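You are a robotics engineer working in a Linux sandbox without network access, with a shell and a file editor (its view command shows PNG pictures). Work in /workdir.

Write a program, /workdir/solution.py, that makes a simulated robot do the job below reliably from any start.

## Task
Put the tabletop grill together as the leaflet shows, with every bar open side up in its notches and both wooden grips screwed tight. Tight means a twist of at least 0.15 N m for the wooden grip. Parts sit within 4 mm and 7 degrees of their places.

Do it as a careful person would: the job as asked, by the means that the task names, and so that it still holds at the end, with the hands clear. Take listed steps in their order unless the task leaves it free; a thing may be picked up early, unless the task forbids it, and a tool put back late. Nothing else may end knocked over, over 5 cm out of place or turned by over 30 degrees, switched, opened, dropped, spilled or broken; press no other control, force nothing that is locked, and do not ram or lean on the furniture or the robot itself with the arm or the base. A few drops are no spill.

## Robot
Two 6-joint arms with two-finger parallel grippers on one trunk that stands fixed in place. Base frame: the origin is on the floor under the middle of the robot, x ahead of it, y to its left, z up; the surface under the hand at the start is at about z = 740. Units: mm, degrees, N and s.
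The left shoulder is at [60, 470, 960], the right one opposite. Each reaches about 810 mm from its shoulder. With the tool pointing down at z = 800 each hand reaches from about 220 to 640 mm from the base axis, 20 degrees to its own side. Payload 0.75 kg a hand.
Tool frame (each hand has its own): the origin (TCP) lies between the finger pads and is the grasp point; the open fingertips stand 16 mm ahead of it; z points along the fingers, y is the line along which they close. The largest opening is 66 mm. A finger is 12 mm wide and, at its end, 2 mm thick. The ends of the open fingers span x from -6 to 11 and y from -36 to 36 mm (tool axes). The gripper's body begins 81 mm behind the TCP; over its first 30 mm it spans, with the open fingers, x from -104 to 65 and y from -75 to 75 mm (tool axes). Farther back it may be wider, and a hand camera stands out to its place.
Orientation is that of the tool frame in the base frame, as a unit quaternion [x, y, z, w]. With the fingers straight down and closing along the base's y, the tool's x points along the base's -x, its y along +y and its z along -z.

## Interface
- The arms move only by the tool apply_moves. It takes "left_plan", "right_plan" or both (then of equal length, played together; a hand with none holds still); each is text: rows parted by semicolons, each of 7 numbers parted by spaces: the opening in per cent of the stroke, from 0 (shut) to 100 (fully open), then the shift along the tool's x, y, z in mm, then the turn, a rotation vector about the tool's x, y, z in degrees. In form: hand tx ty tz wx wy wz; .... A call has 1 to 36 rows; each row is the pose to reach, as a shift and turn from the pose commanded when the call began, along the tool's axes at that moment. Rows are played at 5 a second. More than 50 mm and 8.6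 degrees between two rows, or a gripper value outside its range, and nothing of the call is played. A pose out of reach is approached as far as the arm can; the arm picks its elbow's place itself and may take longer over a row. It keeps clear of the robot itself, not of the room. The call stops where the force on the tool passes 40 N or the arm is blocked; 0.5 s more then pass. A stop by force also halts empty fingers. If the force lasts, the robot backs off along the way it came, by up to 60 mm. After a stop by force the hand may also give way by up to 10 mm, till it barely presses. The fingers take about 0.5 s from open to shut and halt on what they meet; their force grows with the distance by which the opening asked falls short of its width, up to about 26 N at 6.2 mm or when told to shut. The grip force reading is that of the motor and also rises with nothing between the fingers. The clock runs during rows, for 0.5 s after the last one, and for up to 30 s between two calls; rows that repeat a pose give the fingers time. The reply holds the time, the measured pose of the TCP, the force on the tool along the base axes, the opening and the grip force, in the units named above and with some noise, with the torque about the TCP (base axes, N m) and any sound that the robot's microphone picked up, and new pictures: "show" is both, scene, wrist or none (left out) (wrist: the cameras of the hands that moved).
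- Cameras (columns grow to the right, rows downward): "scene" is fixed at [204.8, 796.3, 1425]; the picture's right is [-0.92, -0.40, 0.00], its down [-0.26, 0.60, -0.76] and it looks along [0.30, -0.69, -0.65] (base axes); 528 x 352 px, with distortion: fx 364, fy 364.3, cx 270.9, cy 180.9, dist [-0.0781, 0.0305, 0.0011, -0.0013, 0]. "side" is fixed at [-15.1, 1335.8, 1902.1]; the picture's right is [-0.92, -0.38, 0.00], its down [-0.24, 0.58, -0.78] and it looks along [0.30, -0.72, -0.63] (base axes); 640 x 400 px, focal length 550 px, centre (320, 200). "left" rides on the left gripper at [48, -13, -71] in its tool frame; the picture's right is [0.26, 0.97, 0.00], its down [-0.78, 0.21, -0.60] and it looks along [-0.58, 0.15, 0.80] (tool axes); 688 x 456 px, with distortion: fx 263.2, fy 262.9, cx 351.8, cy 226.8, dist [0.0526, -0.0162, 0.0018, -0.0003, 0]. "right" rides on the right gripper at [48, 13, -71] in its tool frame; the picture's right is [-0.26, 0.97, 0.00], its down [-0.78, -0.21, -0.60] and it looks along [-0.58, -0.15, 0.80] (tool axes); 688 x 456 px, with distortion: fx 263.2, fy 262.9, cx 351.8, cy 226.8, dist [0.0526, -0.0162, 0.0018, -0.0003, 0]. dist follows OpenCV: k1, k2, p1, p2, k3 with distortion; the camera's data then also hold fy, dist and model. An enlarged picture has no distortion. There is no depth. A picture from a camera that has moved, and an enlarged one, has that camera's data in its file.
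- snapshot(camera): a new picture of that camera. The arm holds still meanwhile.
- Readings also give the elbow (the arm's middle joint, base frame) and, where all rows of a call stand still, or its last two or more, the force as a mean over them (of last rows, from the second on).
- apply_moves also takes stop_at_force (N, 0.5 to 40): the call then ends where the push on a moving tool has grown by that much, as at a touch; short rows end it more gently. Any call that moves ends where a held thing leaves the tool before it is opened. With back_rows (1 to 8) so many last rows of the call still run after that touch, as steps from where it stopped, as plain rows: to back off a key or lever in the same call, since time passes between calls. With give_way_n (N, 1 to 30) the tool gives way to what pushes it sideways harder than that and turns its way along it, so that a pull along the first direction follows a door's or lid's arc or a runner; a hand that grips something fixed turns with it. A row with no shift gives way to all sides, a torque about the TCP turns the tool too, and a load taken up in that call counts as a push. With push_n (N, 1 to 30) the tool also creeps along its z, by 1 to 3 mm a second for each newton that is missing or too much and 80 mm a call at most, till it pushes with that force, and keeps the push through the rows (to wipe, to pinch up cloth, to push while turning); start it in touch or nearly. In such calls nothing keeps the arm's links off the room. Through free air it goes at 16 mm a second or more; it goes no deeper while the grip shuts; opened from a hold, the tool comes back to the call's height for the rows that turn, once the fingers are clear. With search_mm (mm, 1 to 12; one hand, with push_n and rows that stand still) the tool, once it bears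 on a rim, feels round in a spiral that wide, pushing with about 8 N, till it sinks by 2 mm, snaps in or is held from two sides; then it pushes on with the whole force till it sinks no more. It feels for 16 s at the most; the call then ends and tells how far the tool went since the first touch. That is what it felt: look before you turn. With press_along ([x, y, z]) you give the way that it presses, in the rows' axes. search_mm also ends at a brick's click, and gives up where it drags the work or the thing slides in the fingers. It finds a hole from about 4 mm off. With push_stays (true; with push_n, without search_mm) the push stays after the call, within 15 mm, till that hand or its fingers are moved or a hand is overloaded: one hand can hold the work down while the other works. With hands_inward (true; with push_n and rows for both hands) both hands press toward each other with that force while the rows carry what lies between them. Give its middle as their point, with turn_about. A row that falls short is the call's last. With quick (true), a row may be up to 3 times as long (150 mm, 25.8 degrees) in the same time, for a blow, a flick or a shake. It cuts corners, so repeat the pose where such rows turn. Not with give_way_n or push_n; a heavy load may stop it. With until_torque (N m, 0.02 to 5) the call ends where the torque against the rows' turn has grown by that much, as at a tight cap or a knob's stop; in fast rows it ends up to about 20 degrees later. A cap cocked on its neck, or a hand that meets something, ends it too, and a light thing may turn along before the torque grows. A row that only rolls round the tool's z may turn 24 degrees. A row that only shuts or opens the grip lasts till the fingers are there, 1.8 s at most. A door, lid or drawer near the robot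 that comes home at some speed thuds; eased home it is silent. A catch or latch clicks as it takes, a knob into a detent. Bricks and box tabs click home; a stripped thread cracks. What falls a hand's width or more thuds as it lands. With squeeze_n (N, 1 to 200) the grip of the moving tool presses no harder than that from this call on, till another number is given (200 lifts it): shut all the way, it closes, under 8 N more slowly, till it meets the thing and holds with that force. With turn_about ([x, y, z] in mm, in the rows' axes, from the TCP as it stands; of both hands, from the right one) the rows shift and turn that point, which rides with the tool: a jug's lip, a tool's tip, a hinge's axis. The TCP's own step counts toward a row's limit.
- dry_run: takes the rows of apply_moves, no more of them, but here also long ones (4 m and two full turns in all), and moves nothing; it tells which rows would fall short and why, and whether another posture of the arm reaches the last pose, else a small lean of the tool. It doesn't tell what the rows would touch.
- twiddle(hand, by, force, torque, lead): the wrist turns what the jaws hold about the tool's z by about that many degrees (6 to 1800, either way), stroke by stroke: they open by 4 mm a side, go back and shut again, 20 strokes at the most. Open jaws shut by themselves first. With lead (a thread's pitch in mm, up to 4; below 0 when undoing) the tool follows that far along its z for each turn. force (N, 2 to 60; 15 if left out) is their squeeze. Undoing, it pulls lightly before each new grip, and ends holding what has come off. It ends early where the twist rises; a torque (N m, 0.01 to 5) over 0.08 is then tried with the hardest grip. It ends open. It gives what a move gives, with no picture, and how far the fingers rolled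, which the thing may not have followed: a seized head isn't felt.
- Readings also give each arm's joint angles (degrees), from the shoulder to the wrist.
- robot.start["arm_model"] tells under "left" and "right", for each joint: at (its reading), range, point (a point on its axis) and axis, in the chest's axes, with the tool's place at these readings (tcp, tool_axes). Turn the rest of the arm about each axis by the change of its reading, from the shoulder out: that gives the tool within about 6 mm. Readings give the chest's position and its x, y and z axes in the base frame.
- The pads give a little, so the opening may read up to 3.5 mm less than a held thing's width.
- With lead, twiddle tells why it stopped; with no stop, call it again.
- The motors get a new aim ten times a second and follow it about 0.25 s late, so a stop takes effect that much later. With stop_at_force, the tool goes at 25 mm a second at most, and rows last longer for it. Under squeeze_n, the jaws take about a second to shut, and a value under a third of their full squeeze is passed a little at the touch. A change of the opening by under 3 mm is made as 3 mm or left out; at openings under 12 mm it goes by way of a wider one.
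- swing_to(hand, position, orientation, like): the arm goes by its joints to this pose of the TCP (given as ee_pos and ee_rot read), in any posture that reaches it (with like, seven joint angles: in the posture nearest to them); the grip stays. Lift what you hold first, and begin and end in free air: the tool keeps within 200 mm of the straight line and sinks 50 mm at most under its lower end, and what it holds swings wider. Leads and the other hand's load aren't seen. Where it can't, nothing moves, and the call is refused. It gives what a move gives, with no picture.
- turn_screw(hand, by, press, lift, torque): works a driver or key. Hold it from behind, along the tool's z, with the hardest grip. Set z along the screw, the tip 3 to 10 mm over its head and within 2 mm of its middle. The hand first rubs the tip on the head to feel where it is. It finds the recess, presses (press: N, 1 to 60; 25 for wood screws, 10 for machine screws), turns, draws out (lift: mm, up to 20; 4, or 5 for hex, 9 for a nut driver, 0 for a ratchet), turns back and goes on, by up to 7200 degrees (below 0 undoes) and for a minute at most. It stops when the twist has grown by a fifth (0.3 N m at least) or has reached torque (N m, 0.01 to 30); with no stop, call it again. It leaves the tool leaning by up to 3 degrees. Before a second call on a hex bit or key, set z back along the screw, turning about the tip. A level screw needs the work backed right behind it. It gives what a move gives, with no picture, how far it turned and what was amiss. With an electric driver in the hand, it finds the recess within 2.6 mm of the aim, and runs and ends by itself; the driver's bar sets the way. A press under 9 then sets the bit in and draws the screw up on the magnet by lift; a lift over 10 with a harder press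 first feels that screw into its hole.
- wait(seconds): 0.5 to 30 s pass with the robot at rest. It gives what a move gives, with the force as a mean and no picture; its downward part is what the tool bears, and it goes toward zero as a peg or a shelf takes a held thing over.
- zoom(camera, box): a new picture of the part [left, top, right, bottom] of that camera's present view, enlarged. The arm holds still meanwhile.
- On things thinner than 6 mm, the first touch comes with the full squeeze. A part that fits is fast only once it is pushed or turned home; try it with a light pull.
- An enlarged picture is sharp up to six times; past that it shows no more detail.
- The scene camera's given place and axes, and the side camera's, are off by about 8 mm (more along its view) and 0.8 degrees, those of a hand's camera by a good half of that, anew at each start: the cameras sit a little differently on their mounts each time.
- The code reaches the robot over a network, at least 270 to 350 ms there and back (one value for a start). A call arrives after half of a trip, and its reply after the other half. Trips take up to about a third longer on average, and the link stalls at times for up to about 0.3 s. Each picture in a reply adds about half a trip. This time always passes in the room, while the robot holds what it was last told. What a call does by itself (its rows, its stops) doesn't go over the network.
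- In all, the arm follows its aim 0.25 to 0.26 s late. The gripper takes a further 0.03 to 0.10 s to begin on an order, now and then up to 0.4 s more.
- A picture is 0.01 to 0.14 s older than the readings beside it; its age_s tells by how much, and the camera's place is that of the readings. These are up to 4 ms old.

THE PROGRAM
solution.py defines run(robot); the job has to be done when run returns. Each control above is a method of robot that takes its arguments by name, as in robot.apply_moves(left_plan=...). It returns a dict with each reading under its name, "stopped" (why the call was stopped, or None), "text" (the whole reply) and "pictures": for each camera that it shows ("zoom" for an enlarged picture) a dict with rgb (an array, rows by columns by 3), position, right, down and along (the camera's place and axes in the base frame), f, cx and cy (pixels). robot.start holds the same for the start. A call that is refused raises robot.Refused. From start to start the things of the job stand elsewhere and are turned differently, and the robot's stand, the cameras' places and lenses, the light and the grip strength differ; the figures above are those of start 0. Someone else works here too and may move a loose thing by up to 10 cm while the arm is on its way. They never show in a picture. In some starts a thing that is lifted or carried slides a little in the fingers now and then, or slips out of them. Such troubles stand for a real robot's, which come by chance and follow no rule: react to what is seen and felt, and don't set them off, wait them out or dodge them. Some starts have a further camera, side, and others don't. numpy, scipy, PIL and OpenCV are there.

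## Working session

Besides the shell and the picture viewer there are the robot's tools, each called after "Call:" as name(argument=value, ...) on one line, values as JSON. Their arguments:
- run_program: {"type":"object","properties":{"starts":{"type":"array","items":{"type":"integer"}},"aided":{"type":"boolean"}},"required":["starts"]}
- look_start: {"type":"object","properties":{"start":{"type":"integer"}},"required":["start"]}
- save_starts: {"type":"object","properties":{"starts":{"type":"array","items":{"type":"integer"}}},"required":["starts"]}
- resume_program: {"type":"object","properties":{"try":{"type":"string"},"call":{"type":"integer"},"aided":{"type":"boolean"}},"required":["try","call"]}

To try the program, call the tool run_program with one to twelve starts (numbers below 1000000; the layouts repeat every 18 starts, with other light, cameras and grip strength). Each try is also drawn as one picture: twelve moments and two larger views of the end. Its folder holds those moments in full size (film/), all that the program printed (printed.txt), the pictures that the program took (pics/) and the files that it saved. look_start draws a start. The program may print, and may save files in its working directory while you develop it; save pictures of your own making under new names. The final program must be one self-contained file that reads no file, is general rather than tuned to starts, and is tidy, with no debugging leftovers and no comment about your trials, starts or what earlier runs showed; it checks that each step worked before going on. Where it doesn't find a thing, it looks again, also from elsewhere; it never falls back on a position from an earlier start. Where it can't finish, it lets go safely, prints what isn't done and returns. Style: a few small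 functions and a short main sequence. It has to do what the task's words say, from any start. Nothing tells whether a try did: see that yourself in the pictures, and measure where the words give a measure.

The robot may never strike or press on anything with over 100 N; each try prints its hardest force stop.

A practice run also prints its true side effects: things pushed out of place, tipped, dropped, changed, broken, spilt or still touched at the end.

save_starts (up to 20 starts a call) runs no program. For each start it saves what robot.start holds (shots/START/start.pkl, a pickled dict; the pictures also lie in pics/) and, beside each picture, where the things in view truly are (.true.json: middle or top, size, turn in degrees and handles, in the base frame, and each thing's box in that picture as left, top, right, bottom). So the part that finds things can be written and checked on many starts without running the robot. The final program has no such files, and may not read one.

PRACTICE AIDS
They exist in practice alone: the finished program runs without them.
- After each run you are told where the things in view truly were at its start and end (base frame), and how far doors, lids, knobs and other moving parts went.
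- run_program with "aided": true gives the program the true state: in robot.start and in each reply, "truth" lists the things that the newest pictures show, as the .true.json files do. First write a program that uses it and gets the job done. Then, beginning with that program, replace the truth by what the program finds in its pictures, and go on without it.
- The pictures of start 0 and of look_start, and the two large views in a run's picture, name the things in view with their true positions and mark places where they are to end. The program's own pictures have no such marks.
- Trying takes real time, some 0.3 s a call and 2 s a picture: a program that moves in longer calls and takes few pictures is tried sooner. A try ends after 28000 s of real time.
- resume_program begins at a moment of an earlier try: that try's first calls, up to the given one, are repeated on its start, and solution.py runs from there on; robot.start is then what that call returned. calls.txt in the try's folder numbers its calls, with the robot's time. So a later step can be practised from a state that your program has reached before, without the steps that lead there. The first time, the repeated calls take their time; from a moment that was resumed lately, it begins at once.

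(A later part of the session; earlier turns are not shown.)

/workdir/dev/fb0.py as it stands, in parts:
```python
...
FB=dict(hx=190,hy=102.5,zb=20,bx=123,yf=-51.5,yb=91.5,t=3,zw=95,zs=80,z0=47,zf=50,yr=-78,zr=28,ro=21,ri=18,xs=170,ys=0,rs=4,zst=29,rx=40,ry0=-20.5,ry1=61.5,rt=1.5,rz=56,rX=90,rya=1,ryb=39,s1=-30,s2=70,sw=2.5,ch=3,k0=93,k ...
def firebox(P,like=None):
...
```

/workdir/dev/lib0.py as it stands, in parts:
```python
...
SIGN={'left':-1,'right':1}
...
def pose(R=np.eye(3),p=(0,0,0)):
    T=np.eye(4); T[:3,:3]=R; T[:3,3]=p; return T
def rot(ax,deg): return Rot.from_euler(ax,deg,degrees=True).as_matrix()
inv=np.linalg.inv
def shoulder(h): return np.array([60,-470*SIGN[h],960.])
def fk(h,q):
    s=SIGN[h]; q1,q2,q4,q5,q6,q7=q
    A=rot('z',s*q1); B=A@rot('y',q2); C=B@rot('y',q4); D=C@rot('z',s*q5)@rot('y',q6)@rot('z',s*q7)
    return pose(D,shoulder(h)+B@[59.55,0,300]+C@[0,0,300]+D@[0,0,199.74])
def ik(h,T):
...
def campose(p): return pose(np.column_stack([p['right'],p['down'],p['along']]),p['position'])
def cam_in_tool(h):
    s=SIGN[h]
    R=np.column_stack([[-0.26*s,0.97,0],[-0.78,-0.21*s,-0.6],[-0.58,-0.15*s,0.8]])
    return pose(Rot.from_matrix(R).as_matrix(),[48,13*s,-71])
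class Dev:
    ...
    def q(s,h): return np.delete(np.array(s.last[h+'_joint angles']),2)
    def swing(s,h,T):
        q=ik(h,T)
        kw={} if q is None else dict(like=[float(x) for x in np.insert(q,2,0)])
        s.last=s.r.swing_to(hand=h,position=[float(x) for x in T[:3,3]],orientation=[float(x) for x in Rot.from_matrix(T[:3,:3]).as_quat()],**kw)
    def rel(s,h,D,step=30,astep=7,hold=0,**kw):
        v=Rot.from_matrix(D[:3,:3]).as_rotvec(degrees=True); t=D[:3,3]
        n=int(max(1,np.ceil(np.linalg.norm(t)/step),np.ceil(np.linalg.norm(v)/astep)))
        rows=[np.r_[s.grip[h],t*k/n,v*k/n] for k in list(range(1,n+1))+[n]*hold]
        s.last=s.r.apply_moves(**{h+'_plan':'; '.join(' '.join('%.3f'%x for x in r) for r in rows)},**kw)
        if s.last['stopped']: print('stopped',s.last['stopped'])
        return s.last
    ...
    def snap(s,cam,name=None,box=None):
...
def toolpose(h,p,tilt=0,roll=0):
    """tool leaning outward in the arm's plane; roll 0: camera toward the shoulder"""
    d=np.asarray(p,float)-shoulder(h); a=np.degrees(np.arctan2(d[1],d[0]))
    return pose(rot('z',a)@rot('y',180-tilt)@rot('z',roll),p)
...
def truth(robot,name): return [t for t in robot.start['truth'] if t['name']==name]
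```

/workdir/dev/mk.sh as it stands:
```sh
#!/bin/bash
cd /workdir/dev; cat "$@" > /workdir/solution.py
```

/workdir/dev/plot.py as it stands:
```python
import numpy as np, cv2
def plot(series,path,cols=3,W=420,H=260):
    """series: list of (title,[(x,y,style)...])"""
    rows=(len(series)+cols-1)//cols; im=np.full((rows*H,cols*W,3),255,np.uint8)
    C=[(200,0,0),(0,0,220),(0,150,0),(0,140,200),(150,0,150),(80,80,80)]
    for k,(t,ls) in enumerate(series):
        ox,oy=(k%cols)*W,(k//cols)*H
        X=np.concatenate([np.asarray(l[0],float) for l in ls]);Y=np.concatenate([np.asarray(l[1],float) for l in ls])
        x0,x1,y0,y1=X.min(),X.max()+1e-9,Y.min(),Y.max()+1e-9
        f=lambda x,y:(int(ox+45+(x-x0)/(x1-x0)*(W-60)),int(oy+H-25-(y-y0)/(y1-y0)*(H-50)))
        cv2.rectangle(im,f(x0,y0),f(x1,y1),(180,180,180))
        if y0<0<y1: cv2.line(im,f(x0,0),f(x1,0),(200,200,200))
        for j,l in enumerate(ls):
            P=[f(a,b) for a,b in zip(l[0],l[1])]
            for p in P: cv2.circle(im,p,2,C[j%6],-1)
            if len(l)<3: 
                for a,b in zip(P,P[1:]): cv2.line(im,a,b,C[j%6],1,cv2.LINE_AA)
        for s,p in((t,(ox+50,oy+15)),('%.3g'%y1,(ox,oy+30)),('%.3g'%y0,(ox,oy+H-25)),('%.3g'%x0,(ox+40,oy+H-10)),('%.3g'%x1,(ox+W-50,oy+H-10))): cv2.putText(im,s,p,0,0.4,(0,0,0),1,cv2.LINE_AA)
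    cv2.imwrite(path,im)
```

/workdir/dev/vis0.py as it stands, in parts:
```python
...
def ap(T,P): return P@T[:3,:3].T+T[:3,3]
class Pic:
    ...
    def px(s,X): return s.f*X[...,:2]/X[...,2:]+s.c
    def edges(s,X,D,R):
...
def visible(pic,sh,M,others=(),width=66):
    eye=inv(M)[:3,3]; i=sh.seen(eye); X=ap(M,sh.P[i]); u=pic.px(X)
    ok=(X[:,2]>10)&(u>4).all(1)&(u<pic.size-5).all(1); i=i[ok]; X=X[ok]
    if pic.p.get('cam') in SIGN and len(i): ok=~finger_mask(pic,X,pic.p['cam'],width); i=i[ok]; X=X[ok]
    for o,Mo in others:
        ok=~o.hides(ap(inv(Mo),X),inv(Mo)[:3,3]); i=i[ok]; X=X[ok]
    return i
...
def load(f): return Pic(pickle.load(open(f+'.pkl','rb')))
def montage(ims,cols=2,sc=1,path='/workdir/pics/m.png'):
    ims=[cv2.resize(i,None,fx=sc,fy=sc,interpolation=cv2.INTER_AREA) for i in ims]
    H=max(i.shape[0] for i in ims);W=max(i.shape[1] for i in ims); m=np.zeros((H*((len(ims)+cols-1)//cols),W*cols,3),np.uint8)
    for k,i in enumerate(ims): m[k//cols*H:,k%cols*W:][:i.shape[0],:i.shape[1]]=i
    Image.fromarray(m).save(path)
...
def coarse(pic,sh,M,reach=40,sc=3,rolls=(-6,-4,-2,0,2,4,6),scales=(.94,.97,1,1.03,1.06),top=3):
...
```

View /workdir/pics/m.png

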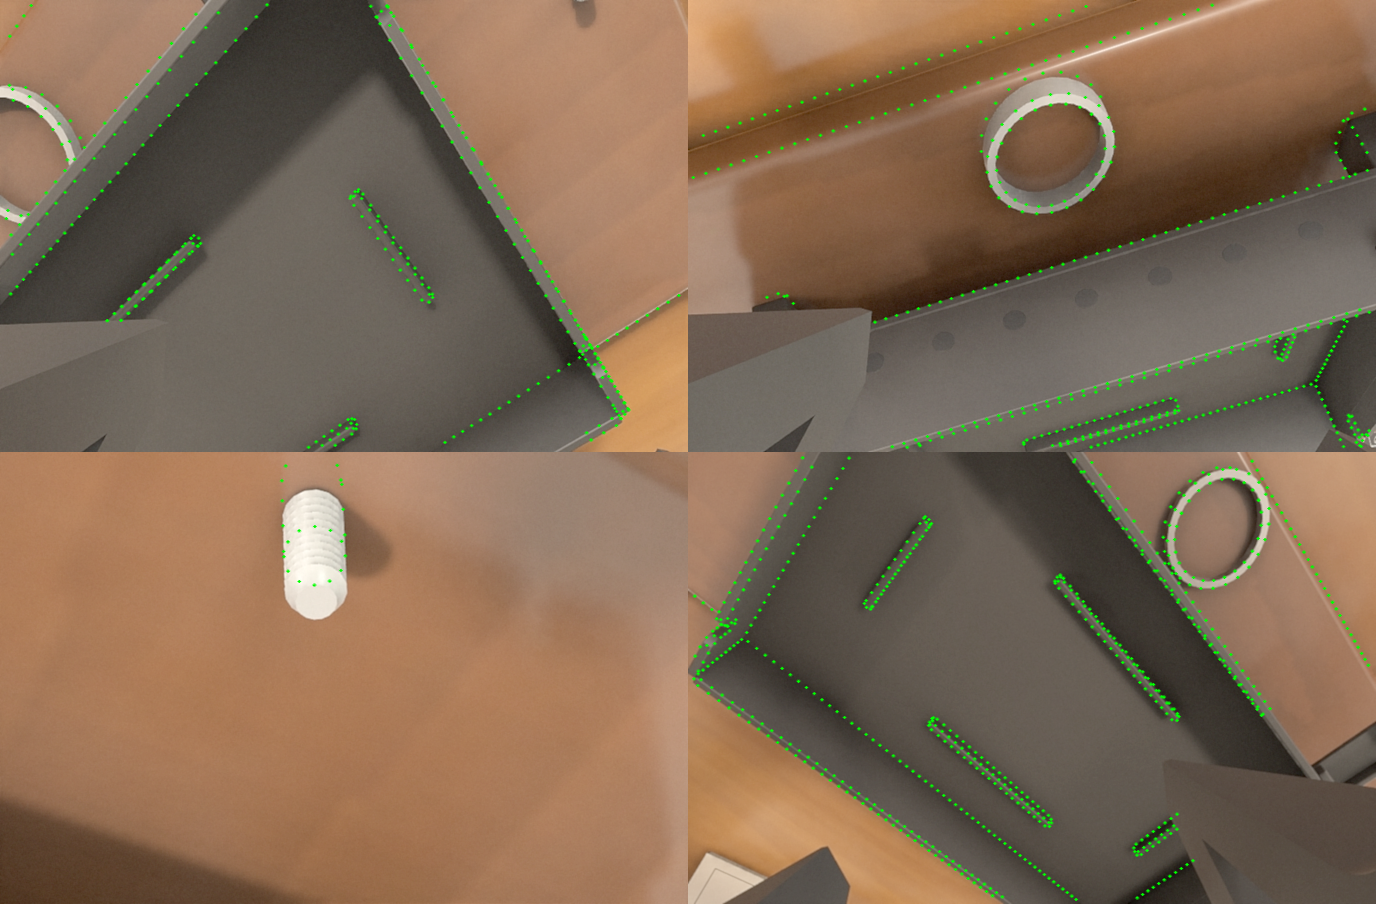

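```bash
cd /workdir/dev
cat > e1.py <<'E'
def run(robot):
    d=Dev(robot); t=truth(robot,'grill firebox')[0]; F=pose(rot('z',t['yaw']),[*t['centre'][:2],740]); pickle.dump(F,open('F.pkl','wb'))
    rng=np.random.default_rng(0)
    for h,o in(('left','right'),('right','left')):
        d.swing(o,toolpose(o,[250,-450*SIGN[o],1050])); n=0
        while n<24:
            p=F[:3,3]+[rng.uniform(-170,30),-SIGN[h]*rng.uniform(0,200),rng.uniform(150,290)]
            T=toolpose(h,p,rng.uniform(-10,45),rng.uniform(-150,150)); q=ik(h,T)
            if q is None or q[2]<18 or q[1]>66: continue
            c=inv(T@cam_in_tool(h))@F@[0,17,70,1]; u=263*c[:2]/c[2]+[344,228]
            if c[2]<0 or abs(u[0]-344)>200 or not 40<u[1]<170: continue
            try: d.swing(h,T)
            except Exception as e: continue
            d.snap(h,f'{h}{n}'); n+=1
            if n%4==0:
                for s in(1,-1):
                    qn=q+s*np.array([2,2,2,3,3,3]); d.rel(h,inv(fk(h,q))@fk(h,qn)); d.rel(h,inv(fk(h,qn))@fk(h,q)); d.snap(h,f'{h}{n}_{s}')
E
./mk.sh lib0.py e1.py
```

```text
(no output)
```

Call:
run_program(starts=[11,12], aided=true)

```text
start 11: the program ran to its end; ended at 239 s after 170 calls; force stops 0; side effects: none; picture: runs/008_start11/film.png
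truly, at the start (base frame, mm): grill firebox middle [397.0, 30.0, 787.0], turned -90.0 degrees; grill bar middle [323.0, 467.0, 761.0], turned -79.0 degrees; grill bar middle [329.0, 437.0, 761.0], turned -79.0 degrees; grill bar middle [335.0, 408.0, 761.0], turned -79.0 degrees; grill bar middle [340.0, 378.0, 761.0], turned -79.0 degrees; grill bar middle [346.0, 349.0, 761.0], turned -79.0 degrees; grill bar middle [352.0, 320.0, 761.0], turned -79.0 degrees; grill bar middle [358.0, 290.0, 761.0], turned -79.0 degrees; notched bearer middle [408.0, -204.0, 766.0], turned -2.0 degrees; notched bearer middle [407.0, -242.0, 766.0], turned -2.0 degrees; grease gutter middle [405.0, -284.0, 756.0], turned -2.0 degrees; coal pan middle [342.0, -360.0, 767.0], turned -2.0 degrees; grease cup middle [470.0, -361.0, 765.0], turned -92.0 degrees; wooden grip middle [528.0, -338.0, 773.0], turned -92.0 degrees; wooden grip middle [526.0, -388.0, 773.0], turned -92.0 degrees; grill bar board middle [340.0, 378.0, 751.0], turned -79.0 degrees
truly, at the end (base frame, mm): grill firebox middle [397.0, 30.0, 787.0], turned -90.0 degrees; grill bar middle [323.0, 467.0, 761.0], turned -79.0 degrees; grill bar middle [329.0, 437.0, 761.0], turned -79.0 degrees; grill bar middle [335.0, 408.0, 761.0], turned -79.0 degrees; grill bar middle [340.0, 378.0, 761.0], turned -79.0 degrees; grill bar middle [346.0, 349.0, 761.0], turned -79.0 degrees; grill bar middle [352.0, 320.0, 761.0], turned -79.0 degrees; grill bar middle [358.0, 290.0, 761.0], turned -79.0 degrees; notched bearer middle [408.0, -204.0, 766.0], turned -2.0 degrees; notched bearer middle [407.0, -242.0, 766.0], turned -2.0 degrees; grease gutter middle [405.0, -284.0, 756.0], turned -2.0 degrees; coal pan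 middle [342.0, -360.0, 767.0], turned -2.0 degrees; grease cup middle [470.0, -361.0, 765.0], turned -92.0 degrees; wooden grip middle [528.0, -338.0, 773.0], turned -92.0 degrees; wooden grip middle [526.0, -388.0, 773.0], turned -92.0 degrees; grill bar board middle [340.0, 378.0, 751.0], turned -79.0 degrees

start 12: the program ran to its end; ended at 227 s after 170 calls; force stops 0; side effects: none; picture: runs/008_start12/film.png
truly, at the start (base frame, mm): grill firebox middle [425.0, -5.0, 787.0], turned 179.0 degrees; grill bar middle [457.0, 513.0, 761.0], turned -116.0 degrees; grill bar middle [444.0, 486.0, 761.0], turned -116.0 degrees; grill bar middle [431.0, 459.0, 761.0], turned -116.0 degrees; grill bar middle [418.0, 432.0, 761.0], turned -116.0 degrees; grill bar middle [405.0, 405.0, 761.0], turned -116.0 degrees; grill bar middle [392.0, 378.0, 761.0], turned -116.0 degrees; grill bar middle [378.0, 351.0, 761.0], turned -116.0 degrees; notched bearer middle [400.0, -151.0, 766.0], turned 0.0 degrees; notched bearer middle [400.0, -189.0, 766.0], turned 0.0 degrees; grease gutter middle [400.0, -231.0, 756.0], turned 0.0 degrees; coal pan middle [340.0, -309.0, 767.0], turned 0.0 degrees; grease cup middle [468.0, -305.0, 765.0], turned -90.0 degrees; wooden grip middle [525.0, -280.0, 773.0], turned -90.0 degrees; wooden grip middle [525.0, -330.0, 773.0], turned -90.0 degrees; grill parts board middle [400.0, -245.0, 750.0], turned -90.0 degrees
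truly, at the end (base frame, mm): grill firebox middle [425.0, -5.0, 787.0], turned 179.0 degrees; grill bar middle [457.0, 513.0, 761.0], turned -116.0 degrees; grill bar middle [444.0, 486.0, 761.0], turned -116.0 degrees; grill bar middle [431.0, 459.0, 761.0], turned -116.0 degrees; grill bar middle [418.0, 432.0, 761.0], turned -116.0 degrees; grill bar middle [405.0, 405.0, 761.0], turned -116.0 degrees; grill bar middle [392.0, 378.0, 761.0], turned -116.0 degrees; grill bar middle [378.0, 351.0, 761.0], turned -116.0 degrees; notched bearer middle [400.0, -151.0, 766.0], turned 0.0 degrees; notched bearer middle [400.0, -189.0, 766.0], turned 0.0 degrees; grease gutter middle [400.0, -231.0, 756.0], turned 0.0 degrees; coal pan middle [340.0, -309.0, 767.0], turned 0.0 degrees; grease cup middle [468.0, -305.0, 765.0], turned -90.0 degrees; wooden grip middle [525.0, -280.0, 773.0], turned -90.0 degrees; wooden grip middle [525.0, -330.0, 773.0], turned -90.0 degrees; grill parts board middle [400.0, -245.0, 750.0], turned -90.0 degrees
```

```bash
ls /workdir/runs
```

```text
002_start0
003_start0
004_start0
005_start12
006_start0
007_start11
008_start11
008_start12
```

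```bash
cd /workdir/dev; cat > t3.py <<'E'
from fb0 import *
import glob,re
P=dict(FB,zb=17,bx=122,yf=-54.5,yb=89.5,z0=46,zf=50,yr=-78.5,zr=26,ro=20.8,ri=17.7,xs=168,rs=3,zst=29.5,ry0=-23,ry1=58,rz=57,rX=88,rya=-2.5,ryb=37.5,s1=-32.5,s2=67.5,sw=2.6,k0=90,k1=109.3,ke=106.5,ko=-85.3,ko2=-82.5,kz=75.3,kf=78.3,kt=85,ki=-57.5,lx=119,lx0=105,ly=-51.5,ly0=-37.5,z00=1.5)
sh=firebox(P); out={}
for d in('008_start11','008_start12'):
    F=pickle.load(open(f'../runs/{d}/F.pkl','rb'))
    for h in SIGN:
        o=[]
        for f in sorted(glob.glob(f'../runs/{d}/{h}*.pkl')):
            w=load(f[:-4]); M,s=coarse(w,sh,inv(w.T)@F); o.append((f,w.T,M,s,w.p['read']))
        out[d,h]=(F,o); print(d,h,np.round(sorted(x[3] for x in o)[:6],2))
pickle.dump(out,open('cal.pkl','wb'))
E
time python3 t3.py
cat > t4.py <<'E'
from fb0 import *
from scipy.optimize import least_squares
out=pickle.load(open('cal.pkl','rb'))
def se3(e): return pose(Rot.from_rotvec(e[:3],degrees=True).as_matrix(),e[3:6])
def gt(h,q):
    def U(q):
        s=SIGN[h]; A=rot('z',s*q[0]); B=A@rot('y',q[1]); C=B@rot('y',q[2]); T=fk(h,q); e=(B@[59.55,0,300])[2]; w=e+(C@[0,0,300])[2]
        return 9.81e-3*(0.8*e*.7+0.8*(e+.55*(w-e))+.65*(w+T[2,2]*75)+.1*(w+T[2,:3]@[-70,0,70]))
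    return np.array([-(U(q+.01*e)-U(q))/np.radians(.01) for e in np.eye(6)])
for (d,h),(F,o) in out.items():
    o=[x for x in o if x[3]>.6]; C=cam_in_tool(h)
    Q=[ik(h,pose(Rot.from_quat(x[4][h+'_ee_rot']).as_matrix(),x[4][h+'_ee_pos'])) for x in o]; G=[gt(h,q) for q in Q]
    for mode in range(3):
        def res(x,raw=False):
            r=[]
            for k,(f,T,M,s,rd) in enumerate(o):
                q=Q[k]+x[:6]+(mode>0)*x[18:24]*G[k]+(mode>1)*x[24:30]*np.tanh(G[k]/.05)
                Tt=fk(h,q); E=inv(Tt)@(F@se3(x[12:18]))@inv(M)@inv(C@se3(x[6:12]))
                r.append(np.r_[Rot.from_matrix(E[:3,:3]).as_rotvec(degrees=True),E[:3,3]])
            if raw: return np.array(r)
            return np.r_[(np.array(r)/[.2,.2,.2,1,1,1]).ravel(),x[:6]/3,x[6:9]/.5,x[9:12]/3,x[12:18]/[.01,.01,.5,.5,.5,.1],x[18:24]/2,x[24:30]/1]
        s=least_squares(res,np.zeros(30),loss='soft_l1'); r=res(s.x,True)
        print(d,h,mode,'rms',r.std(0),'off',s.x[:6],'cam',s.x[6:12],'F',s.x[14:17],s.x[18:24] if mode else '',s.x[24:] if mode>1 else '')
    k={x[0][:-4]:i for i,x in enumerate(o)}; dd=[]
    for n,i in k.items():
        if n.endswith('_1') and n[:-2]+'_-1' in k:
            j=k[n[:-2]+'_-1']; dd.append(r[i]-r[j])
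    print('  reversal',np.mean(dd,0),np.std(dd,0))
E
python3 t4.py
```

```text
008_start11 left [0.64 0.68 0.69 0.72 0.73 0.73]
008_start11 right [0.55 0.61 0.69 0.69 0.69 0.7 ]
008_start12 left [0.66 0.71 0.72 0.72 0.72 0.73]
008_start12 right [0.45 0.49 0.64 0.65 0.66 0.66]
008_start11 left 0 rms [0.44 0.31 0.29 1.72 1.51 1.34] off [-0.35 -0.19  0.34  1.58 -1.18 -3.49] cam [-0.33  0.08  0.26 -7.8   1.65  9.34] F [-0.3   1.12  0.59]  
008_start11 left 1 rms [0.43 0.3  0.29 1.77 1.5  1.36] off [-0.37 -0.26  0.53  1.61 -1.16 -3.53] cam [-0.31  0.09  0.27 -7.78  1.96  8.98] F [-0.31  0.56  0.41] [ 0.    0.01 -0.01  0.69 -0.61  0.37] 
008_start11 left 2 rms [0.43 0.3  0.29 1.79 1.51 1.36] off [-0.37 -0.24  0.5   1.6  -1.16 -3.53] cam [-0.3   0.08  0.27 -7.79  1.94  8.96] F [-0.31  0.55  0.41] [-0.    0.01 -0.02 -0.23 -0.78 -0.15] [-0.   -0.03  0.06  0.05  0.05  0.08]
  reversal [ 0.5  -0.2   0.38  0.61  1.46 -0.82] [0.88 0.25 0.55 2.86 2.9  2.31]
008_start11 right 0 rms [0.36 0.54 0.26 2.32 1.4  0.64] off [ 1.05  0.52 -0.61 -2.76  0.06 -3.91] cam [-0.6   0.62  0.04  2.95  0.33 -9.75] F [-0.13  0.28 -0.19]  
008_start11 right 1 rms [0.33 0.54 0.25 2.29 1.41 0.64] off [ 1.06  0.89 -1.22 -2.78  0.07 -3.86] cam [ -0.61   0.62   0.04   2.91   1.18 -11.01] F [-0.15  0.2  -0.15] [-0.   -0.03  0.18  0.12 -1.13  1.86] 
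008_start11 right 2 rms [0.33 0.55 0.25 2.29 1.4  0.65] off [ 1.05  0.83 -0.97 -2.78  0.07 -3.87] cam [ -0.57   0.61   0.04   2.89   1.22 -11.18] F [-0.15  0.2  -0.15] [ 0.   -0.03  0.13  0.24 -1.27  0.12] [-0.    0.09 -0.1  -0.09  0.01  0.27]
  reversal [ 0.1   0.12 -0.15 -0.44 -0.06 -0.78] [0.4  0.27 0.11 1.44 1.16 0.7 ]
008_start12 left 0 rms [0.57 0.3  0.25 1.74 1.66 1.2 ] off [-1.3   0.41  0.04  1.38  1.5   4.13] cam [ -0.26   0.14   0.04  -1.44  -0.81 -10.69] F [-0.07  0.5  -1.04]  
008_start12 left 1 rms [0.57 0.31 0.25 1.71 1.67 1.16] off [-1.27  0.87 -0.39  1.39  1.45  4.13] cam [ -0.29   0.16   0.04  -1.44  -0.39 -11.15] F [-0.08  0.31 -0.46] [-0.   -0.05  0.08  0.36  0.   -0.31] 
008_start12 left 2 rms [0.57 0.31 0.25 1.71 1.68 1.16] off [-1.26  0.78 -0.38  1.37  1.4   4.15] cam [ -0.31   0.15   0.04  -1.44  -0.38 -11.06] F [-0.08  0.3  -0.45] [ 0.   -0.04  0.09  0.    0.07 -0.04] [-0.    0.08 -0.04  0.08  0.05 -0.09]
  reversal [ 0.08 -0.26  0.05 -0.52 -0.06 -0.59] [0.05 0.14 0.05 1.66 1.23 0.73]
008_start12 right 0 rms [0.63 0.55 0.26 2.64 2.45 1.81] off [ 1.39 -1.22  1.56 -1.7  -3.51 -0.33] cam [-0.2  -0.08 -0.27  2.3   0.15 -0.33] F [ 0.63 -0.65 -1.08]  
008_start12 right 1 rms [0.62 0.54 0.26 2.7  2.44 1.75] off [ 1.38 -2.21  0.3  -1.69 -3.51 -0.34] cam [-0.24 -0.09 -0.29  2.22 -0.44  0.67] F [ 0.63 -0.28 -0.29] [-0.    0.1   0.42  0.47  0.35  0.28] 
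008_start12 right 2 rms [0.61 0.54 0.25 2.69 2.46 1.74] off [ 1.37 -2.01  0.04 -1.69 -3.51 -0.38] cam [-0.22 -0.08 -0.27  2.28 -0.43  0.6 ] F [ 0.65 -0.28 -0.3 ] [-0.    0.1   0.5  -0.    0.98  0.05] [ 0.   -0.19  0.    0.03 -0.15  0.05]
  reversal [ 0.08 -0.08 -0.06 -0.45 -0.32 -0.84] [0.29 0.22 0.05 0.91 1.15 0.43]
real	0m33.558s
user	1m2.150s
sys	0m4.394s
```

```bash
cd /workdir/dev; cat > t5.py <<'E'
from fb0 import *
from plot import plot
from scipy.optimize import least_squares
out=pickle.load(open('cal.pkl','rb'))
def se3(e): return pose(Rot.from_rotvec(e[:3],degrees=True).as_matrix(),e[3:6])
def fk2(h,q,g):
    s=SIGN[h]; q1,q2,q4,q5,q6,q7=q; g=g.reshape(6,6)
    T=pose(p=shoulder(h))@se3(g[0])@pose(rot('z',s*q1))@se3(g[1])@pose(rot('y',q2))@pose(p=[59.55,0,300])@se3(g[2])@pose(rot('y',q4))@pose(p=[0,0,300])@se3(g[3])@pose(rot('z',s*q5))@se3(g[4])@pose(rot('y',q6))@se3(g[5])@pose(rot('z',s*q7))@pose(p=[0,0,199.74])
    return T
S=[]
for (d,h),(F,o) in out.items():
    o=[x for x in o if x[3]>.66]; C=cam_in_tool(h)
    Q=np.array([ik(h,pose(Rot.from_quat(x[4][h+'_ee_rot']).as_matrix(),x[4][h+'_ee_pos'])) for x in o])
    for mode in range(4):
        def res(x,raw=False):
            r=[]
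            for k,(f,T,M,s,rd) in enumerate(o):
                a=np.radians(Q[k]); q=Q[k]+x[:6]+(mode in(1,3))*(x[18:24]*np.sin(a)+x[24:30]*np.cos(a))+(mode==3)*(x[30:36]*np.sin(2*a)+x[36:42]*np.cos(2*a))
                Tt=fk2(h,q,x[30:66]) if mode==2 else fk(h,q); K=F@se3(x[12:18]); E=inv(K)@Tt@C@se3(x[6:12])@M; E=pose(p=[0,0,-70])@E@pose(p=[0,0,70])
                r.append(np.r_[Rot.from_matrix(E[:3,:3]).as_rotvec(degrees=True),E[:3,3]])
            if raw: return np.array(r)
            return np.r_[(np.array(r)/[.2,.2,.2,1,1,1]).ravel(),x[:6]/3,x[6:9]/.5,x[9:12]/6,x[12:18]/[.01,.01,.5,.5,.5,.1],x[18:30]/1,x[30:]/(1 if mode==3 else np.tile([.5,.5,.5,2,2,2],6))]
        s=least_squares(res,np.zeros(66),loss='soft_l1',max_nfev=12); r=res(s.x,True)
        print(d,h,mode,'rms',r.std(0),'cam',s.x[9:12],s.x[18:30] if mode==1 else '')
        if mode==0:
            x=s.x; dq=np.array([ik(h,F@se3(x[12:18])@inv(M)@inv(C@se3(x[6:12]))) for f,T,M,sc,rd in o])-Q-x[:6]
            S+=[(f'{d} {h} j{j}',[(Q[:,j],dq[:,j],'.')]) for j in(0,3,4,5)]
plot(S,'/workdir/pics/m.png',4,340,200)
E
python3 t5.py
```

```text
008_start11 left 0 rms [0.33 0.22 0.29 0.91 1.08 0.86] cam [-7.88  1.13 10.1 ] 
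008_start11 left 1 rms [0.29 0.22 0.27 0.87 1.15 0.84] cam [-8.06  1.57  9.68] [ 0.23  0.39 -0.24 -0.05  0.24  0.14 -0.51  0.33 -0.23  0.14 -0.23 -0.08]
008_start11 left 2 rms [0.31 0.23 0.28 0.78 1.05 0.82] cam [-7.81  0.58 10.96] 
008_start11 left 3 rms [0.28 0.21 0.26 0.88 1.18 0.83] cam [-8.05  1.72  9.53] 
008_start11 right 0 rms [0.57 0.57 0.27 2.35 1.59 1.44] cam [ 0.29 -0.36 -0.54] 
008_start11 right 1 rms [0.56 0.57 0.24 2.32 1.69 1.3 ] cam [ 0.32 -0.51 -0.58] [ 0.52  0.07  0.   -0.   -0.01  0.08  0.26 -0.37  0.11 -1.41  0.29  0.03]
008_start11 right 2 rms [0.61 0.55 0.25 2.72 1.83 1.56] cam [ 0.28 -0.35 -0.4 ] 
008_start11 right 3 rms [0.57 0.57 0.23 2.27 1.79 1.25] cam [ 0.34 -0.54 -0.58] 
008_start12 left 0 rms [0.52 0.38 0.26 2.74 3.31 1.4 ] cam [-0.44 -0.45 -0.91] 
008_start12 left 1 rms [0.62 0.44 0.23 2.85 3.19 1.36] cam [-0.25 -0.29 -0.52] [-0.55 -0.05  0.27 -0.    0.59  0.07 -0.37 -0.4  -0.1   0.82  0.86  0.31]
008_start12 left 2 rms [0.57 0.41 0.28 3.27 3.32 1.47] cam [-0.15 -0.19 -0.32] 
008_start12 left 3 rms [0.59 0.38 0.27 2.59 2.96 1.39] cam [-0.43 -0.72 -0.82] 
008_start12 right 0 rms [0.4  0.52 0.2  1.42 1.18 1.69] cam [ 0.67 -0.28 -0.1 ] 
008_start12 right 1 rms [0.39 0.52 0.2  1.32 1.04 1.43] cam [ 0.65 -0.24 -0.03] [ 0.74  0.14  0.67 -0.01 -1.41 -0.01  0.23 -0.68  0.43 -0.91 -0.32  0.03]
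008_start12 right 2 rms [0.4  0.52 0.2  1.43 1.35 1.56] cam [ 0.51 -0.09 -0.1 ] 
008_start12 right 3 rms [0.4  0.51 0.19 1.35 1.   1.4 ] cam [ 0.8  -0.25  0.01] 
```

View /workdir/pics/m.png

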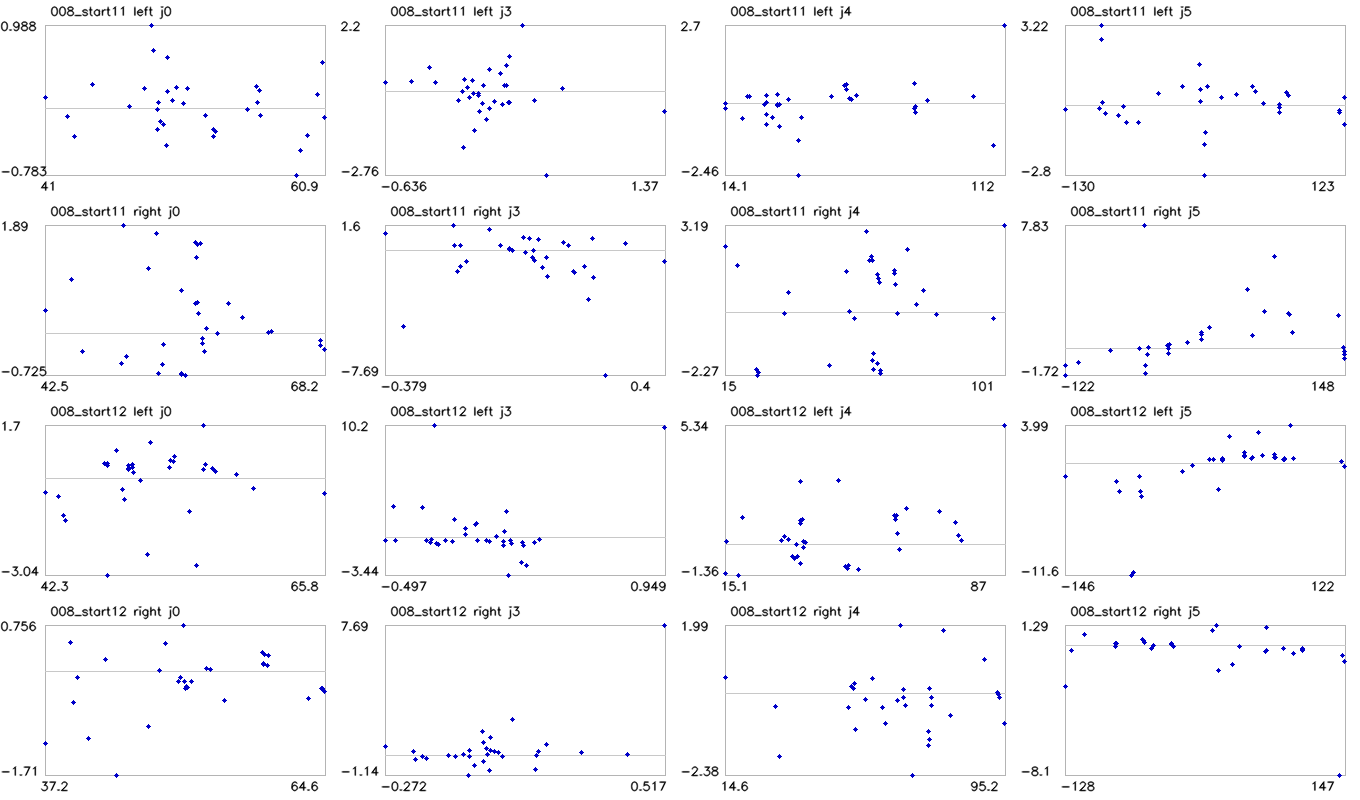

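```bash
cd /workdir/dev; cat > t6.py <<'E'
from fb0 import *
from plot import plot
exec(open('t3.py').read().split('out={}')[0].split('\n',2)[2])
sh=firebox(P); keep=sh.P[:,2]>17.5
for a in('P','D','n1','n2','kind','idx'): setattr(sh,a,getattr(sh,a)[keep])
out=pickle.load(open('cal.pkl','rb'))
def se3(e): return pose(Rot.from_rotvec(e[:3],degrees=True).as_matrix(),e[3:6])
def log(T): return np.r_[Rot.from_matrix(T[:3,:3]).as_rotvec(degrees=True),T[:3,3]]
def rp(pic,M0,S0,radii):
    M=M0
    for R in radii:
        i=visible(pic,sh,M); X=ap(M,sh.P[i]); q,n,off,w0=pic.edges(X,sh.D[i]@M[:3,:3].T,R)
        for k in range(4):
            X=ap(M,sh.P[i]); r=((q-pic.px(X))*n).sum(1); w=w0/(1+(r/(.3*R))**2)**2/20
            g=np.c_[n*pic.f/X[:,2:],-((n*pic.f*X[:,:2]).sum(1))/X[:,2]**2]; J=np.c_[np.radians(np.cross(X,g)),g]
            H=J.T@(J*w[:,None]); e=np.linalg.solve(H+S0,J.T@(w*r)-S0@log(M@inv(M0))); M=se3(e)@M
    return M,H,np.linalg.solve(H+1e-4*S0,J.T@(w*r))
S=[]
for (d,h),(F,o) in out.items():
    C=cam_in_tool(h); pics=[load(x[0][:-4]) for x in o]
    Q=np.array([ik(h,pose(Rot.from_quat(x[4][h+'_ee_rot']).as_matrix(),x[4][h+'_ee_pos'])) for x in o])
    obs=[(x[2],np.diag(1/np.array([.5]*3+[3]*3)**2)*(x[3]>.65)+1e-6*np.eye(6)) for x in o]
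    x=np.zeros(18); pr=np.r_[[3]*6,.5,.5,.5,4,4,7,.01,.01,.5,.5,.5,.1]
    pred=lambda x,q: inv(fk(h,q+x[:6])@C@se3(x[6:12]))@F@se3(x[12:18])
    slack=np.diag(np.array([.2]*3+[.7]*3)**2)
    for rnd in range(3):
        for it in range(4):
            A=np.diag(1/pr**2); b=-x/pr**2
            for q,(M,H) in zip(Q,obs):
                r=log(M@inv(pred(x,q))); J=np.array([(log(M@inv(pred(x+.01*e,q)))-r)/.01 for e in np.eye(18)]).T
                W=inv(inv(H)+slack); W/=1+r@W@r/15; A+=J.T@W@J; b-=J.T@W@r
            x+=np.linalg.solve(A,b)
        obs=[];D=[];Dq=[]
        for q,p in zip(Q,pics):
            M0=pred(x,q); M,H,e=rp(p,M0,inv(slack*4),(6,4,3,3)); obs.append((se3(e)@M,H+1e-6*np.eye(6)))
            D.append(log(inv(pose(p=[0,17,70]))@inv(M0)@M@pose(p=[0,17,70])))
            Dq.append(ik(h,F@se3(x[12:18])@inv(M)@inv(C@se3(x[6:12])))-q-x[:6])
    D=np.array(D);Dq=np.array(Dq); print(d,h,'rms',D.std(0),'max',abs(D).max(0),'\n    off',x[:6],'cam',x[6:12],'F',x[14:17])
    S+=[(f'{d} {h} j{j}',[(Q[:,j],Dq[:,j],'.')]) for j in(0,3,4,5)]
plot(S,'/workdir/pics/m.png',4,340,200)
E
time python3 t6.py
```

```text
008_start11 left rms [0.13 0.09 0.07 0.58 0.77 0.71] max [0.27 0.19 0.15 1.3  1.43 1.87] 
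    off [-0.32 -0.33  0.37  1.47 -1.03 -3.33] cam [-0.45 -0.02  0.22 -7.47  0.51 10.  ] F [-0.22  0.64  0.52]
008_start11 right rms [0.11 0.08 0.07 0.45 0.67 0.55] max [0.21 0.17 0.24 1.03 1.61 1.03] 
    off [ 1.1   0.18 -0.4  -2.82  0.02 -4.08] cam [-0.62  0.48  0.16  3.29 -1.21 -7.38] F [-0.1  -0.04  0.02]
008_start12 left rms [0.1  0.1  0.08 0.62 0.71 0.64] max [0.27 0.23 0.21 1.46 1.75 1.34] 
    off [-1.39  0.52 -0.16  1.58  1.58  4.25] cam [ -0.4    0.16   0.    -1.56  -1.78 -10.99] F [ 0.2   0.33 -0.38]
008_start12 right rms [0.1  0.13 0.07 0.8  0.7  0.79] max [0.23 0.33 0.19 1.83 1.5  2.21] 
    off [ 1.44 -1.05  1.55 -1.84 -3.61 -0.26] cam [-0.21 -0.18 -0.18  2.37  0.74 -0.96] F [ 0.55 -0.76 -0.91]
real	0m17.377s
user	0m30.543s
sys	0m0.400s
```

View /workdir/pics/m.png

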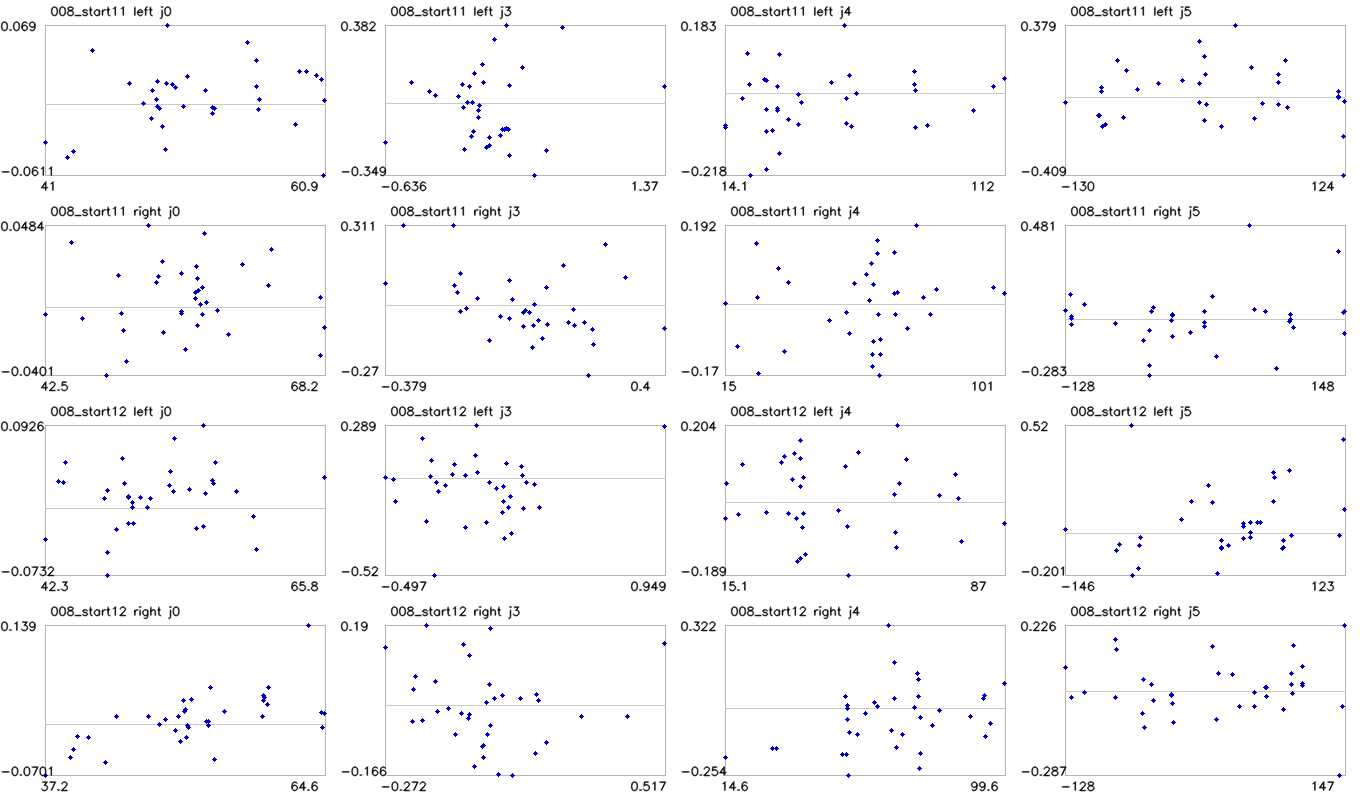

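```bash
cd /workdir/dev
python3 - <<'E'
from vis0 import *
ims=[]
for s in range(18):
    st=pickle.load(open(f'../shots/{s}/start.pkl','rb')); o=[]
    for h in SIGN:
        p=st['pictures'][h]; T=pose(Rot.from_quat(st[h+'_ee_rot']).as_matrix(),st[h+'_ee_pos']); C=inv(T)@campose(p)
        o+=[C[:3,3].round(1),C[:3,2],p['f'],p['rgb'].shape[:2]] if h=='left' else [C[:3,3].round(1)]
    p=st['pictures']['scene']; print(s,*o,'scene',p['position'].round(),p['f'],p['rgb'].shape[:2], st['arm_model']['left']['point'][1],st['left_grip_width'])
    ims.append(st['pictures']['right']['rgb'])
montage(ims[1:13],4,.5)
E
```

```text
0 [ 48.8 -13.1 -71. ] [-0.58  0.15  0.8 ] 263.2 (456, 688) [ 47.2  12.5 -70.2] scene [ 205.  796. 1425.] 364.0 (352, 528) [60.0, 470.0, 0.0] 65.9
1 [ 46.8 -12.1 -70.9] [-0.58  0.15  0.8 ] 263.2 (456, 688) [ 48.7  13.1 -69.7] scene [ -70. -875. 1804.] 445.9 (352, 528) [60.0, 470.0, 0.0] 66.1
2 [ 48.1 -11.5 -70.6] [-0.58  0.15  0.8 ] 263.2 (456, 688) [ 49.1  12.4 -70.1] scene [ 212. -768. 1424.] 329.6 (352, 528) [60.0, 470.0, 0.0] 65.9
3 [ 47.6 -13.1 -71.2] [-0.58  0.15  0.8 ] 263.2 (456, 688) [ 48.1  13.1 -70.4] scene [ 200. -706. 1758.] 376.5 (352, 528) [60.0, 470.0, 0.0] 66.0
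4 [ 48.6 -11.5 -70.5] [-0.58  0.15  0.8 ] 263.2 (456, 688) [ 49.   12.6 -70.1] scene [ 148.  495. 1707.] 343.4 (352, 528) [60.0, 470.0, 0.0] 66.0
5 [ 48.1 -12.2 -70.7] [-0.58  0.15  0.8 ] 263.2 (456, 688) [ 48.4  12.2 -70.7] scene [  89.  581. 1693.] 382.3 (352, 528) [60.0, 470.0, 0.0] 66.0
6 [ 48.5 -13.4 -71.1] [-0.58  0.15  0.8 ] 263.2 (456, 688) [ 47.3  12.8 -70.6] scene [-352. -933. 2150.] 445.9 (352, 528) [60.0, 470.0, 0.0] 65.9
7 [ 49.2 -12.8 -70.8] [-0.58  0.15  0.8 ] 263.2 (456, 688) [ 47.6  11.8 -70.3] scene [  72. -566. 1566.] 334.3 (352, 528) [60.0, 470.0, 0.0] 65.9
8 [ 47.4 -11.8 -70.8] [-0.57  0.16  0.8 ] 263.2 (456, 688) [ 48.6  12.9 -70.2] scene [ 672.  840. 1448.] 364.8 (352, 528) [60.0, 470.0, 0.0] 65.9
9 [ 47.4 -14.  -70.7] [-0.58  0.15  0.8 ] 263.2 (456, 688) [ 47.5  13.3 -70.2] scene [  94. -769. 1376.] 355.0 (352, 528) [60.0, 470.0, 0.0] 65.9
10 [ 47.8 -13.4 -71. ] [-0.58  0.15  0.8 ] 263.2 (456, 688) [ 47.8  13.1 -70.4] scene [-121. -900. 1887.] 430.8 (352, 528) [60.0, 470.0, 0.0] 66.1
11 [ 49.  -12.7 -70.7] [-0.58  0.15  0.8 ] 263.2 (456, 688) [ 48.   12.2 -70.3] scene [ 871.  428. 1625.] 399.6 (352, 528) [60.0, 470.0, 0.0] 66.0
12 [ 47.7 -11.7 -70.5] [-0.58  0.15  0.8 ] 263.2 (456, 688) [ 48.9  12.3 -70.4] scene [  68. -433. 1618.] 413.6 (352, 528) [60.0, 470.0, 0.0] 66.0
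13 [ 48.7 -12.  -71.1] [-0.58  0.15  0.8 ] 263.2 (456, 688) [ 48.   11.6 -70.4] scene [ 397.  732. 1489.] 378.2 (352, 528) [60.0, 470.0, 0.0] 66.0
14 [ 48.7 -12.3 -70.7] [-0.58  0.15  0.8 ] 263.2 (456, 688) [ 47.9  12.2 -70.6] scene [ -184. -1122.  2091.] 445.9 (352, 528) [60.0, 470.0, 0.0] 66.0
15 [ 46.7 -12.9 -70.9] [-0.58  0.15  0.8 ] 263.2 (456, 688) [ 48.5  13.6 -70.4] scene [  61. -625. 1568.] 352.3 (352, 528) [60.0, 470.0, 0.0] 66.0
16 [ 49.  -12.2 -70.7] [-0.58  0.15  0.8 ] 263.2 (456, 688) [ 48.1  12.1 -70.7] scene [ 931.  597. 1496.] 388.9 (352, 528) [60.0, 470.0, 0.0] 66.0
17 [ 47.7 -13.9 -70.5] [-0.58  0.15  0.8 ] 263.2 (456, 688) [ 47.8  13.6 -70.6] scene [ 126. -854. 1868.] 445.9 (352, 528) [60.0, 470.0, 0.0] 66.0
```

View /workdir/pics/m.png

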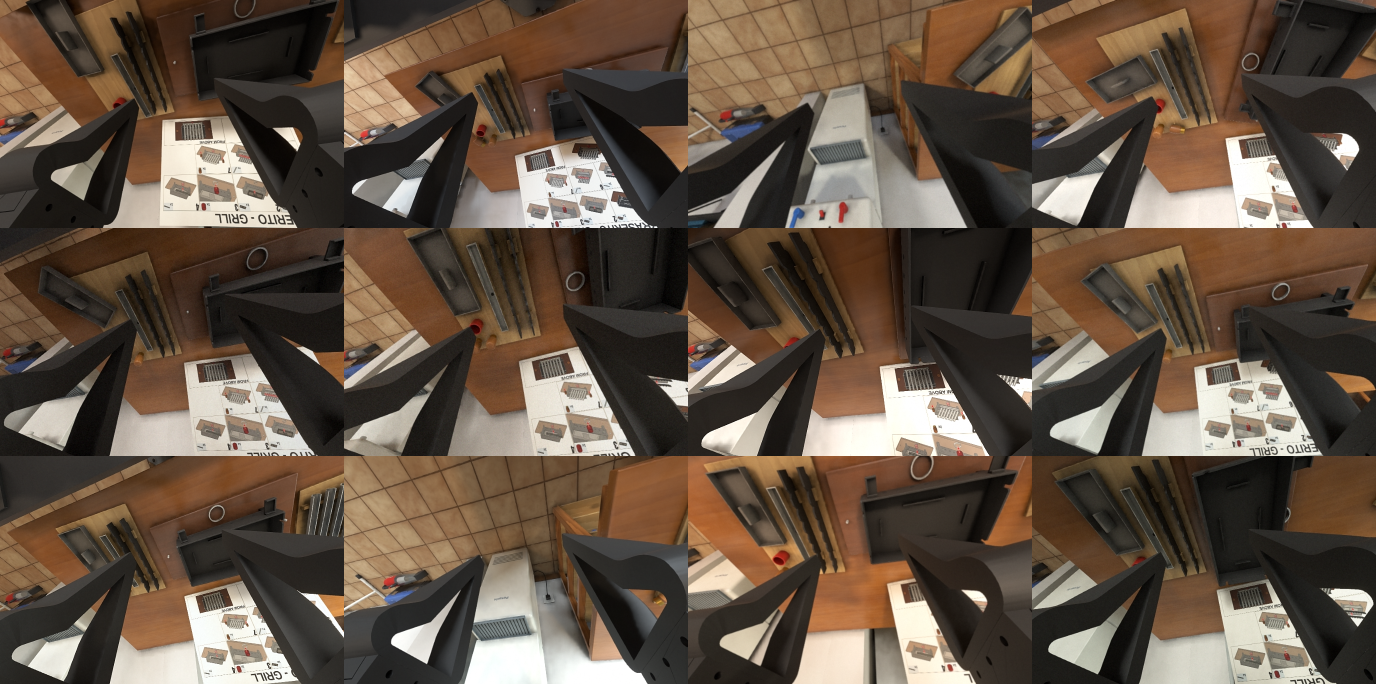

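```bash
cd /workdir/dev; python3 - <<'E'
from vis0 import *
import glob
ims=[]
for d in('008_start11','008_start12'):
  for h in SIGN:
    ps=[load(f[:-4]) for f in sorted(glob.glob(f'../runs/{d}/{h}*.pkl'))]
    Cs=[inv(pose(Rot.from_quat(p.p['read'][h+'_ee_rot']).as_matrix(),p.p['read'][h+'_ee_pos']))@p.T for p in ps]
    t=np.array([c[:3,3] for c in Cs]); r=Rot.from_matrix([c[:3,:3] for c in Cs])
    print(t.mean(0),t.std(0),r.mean().as_quat().round(5).tolist(),(r.mean().inv()*r).as_rotvec(degrees=True).std(0), set(p.p['read'][h+'_grip_width'] for p in ps))
    m=np.mean([p.rgb for p in ps],0); ims.append((255*(m/255)**.6).astype(np.uint8))
montage(ims)
E
```

```text
[ 48.24 -12.98 -71.1 ] [0.9  0.84 0.44] [0.24922, 0.19168, -0.57833, -0.75278] [0.11 0.13 0.13] {66.0}
[ 48.2   12.52 -70.56] [0.83 0.8  0.47] [0.19176, 0.2489, -0.75197, -0.5795] [0.13 0.12 0.14] {66.0}
[ 48.1  -12.2  -71.07] [0.86 0.75 0.43] [0.24916, 0.19182, -0.57879, -0.75241] [0.1  0.09 0.09] {66.0}
[ 48.32  12.72 -70.61] [0.63 0.9  0.31] [0.19153, 0.24923, -0.75236, -0.57893] [0.1 0.1 0.1] {66.0}
```

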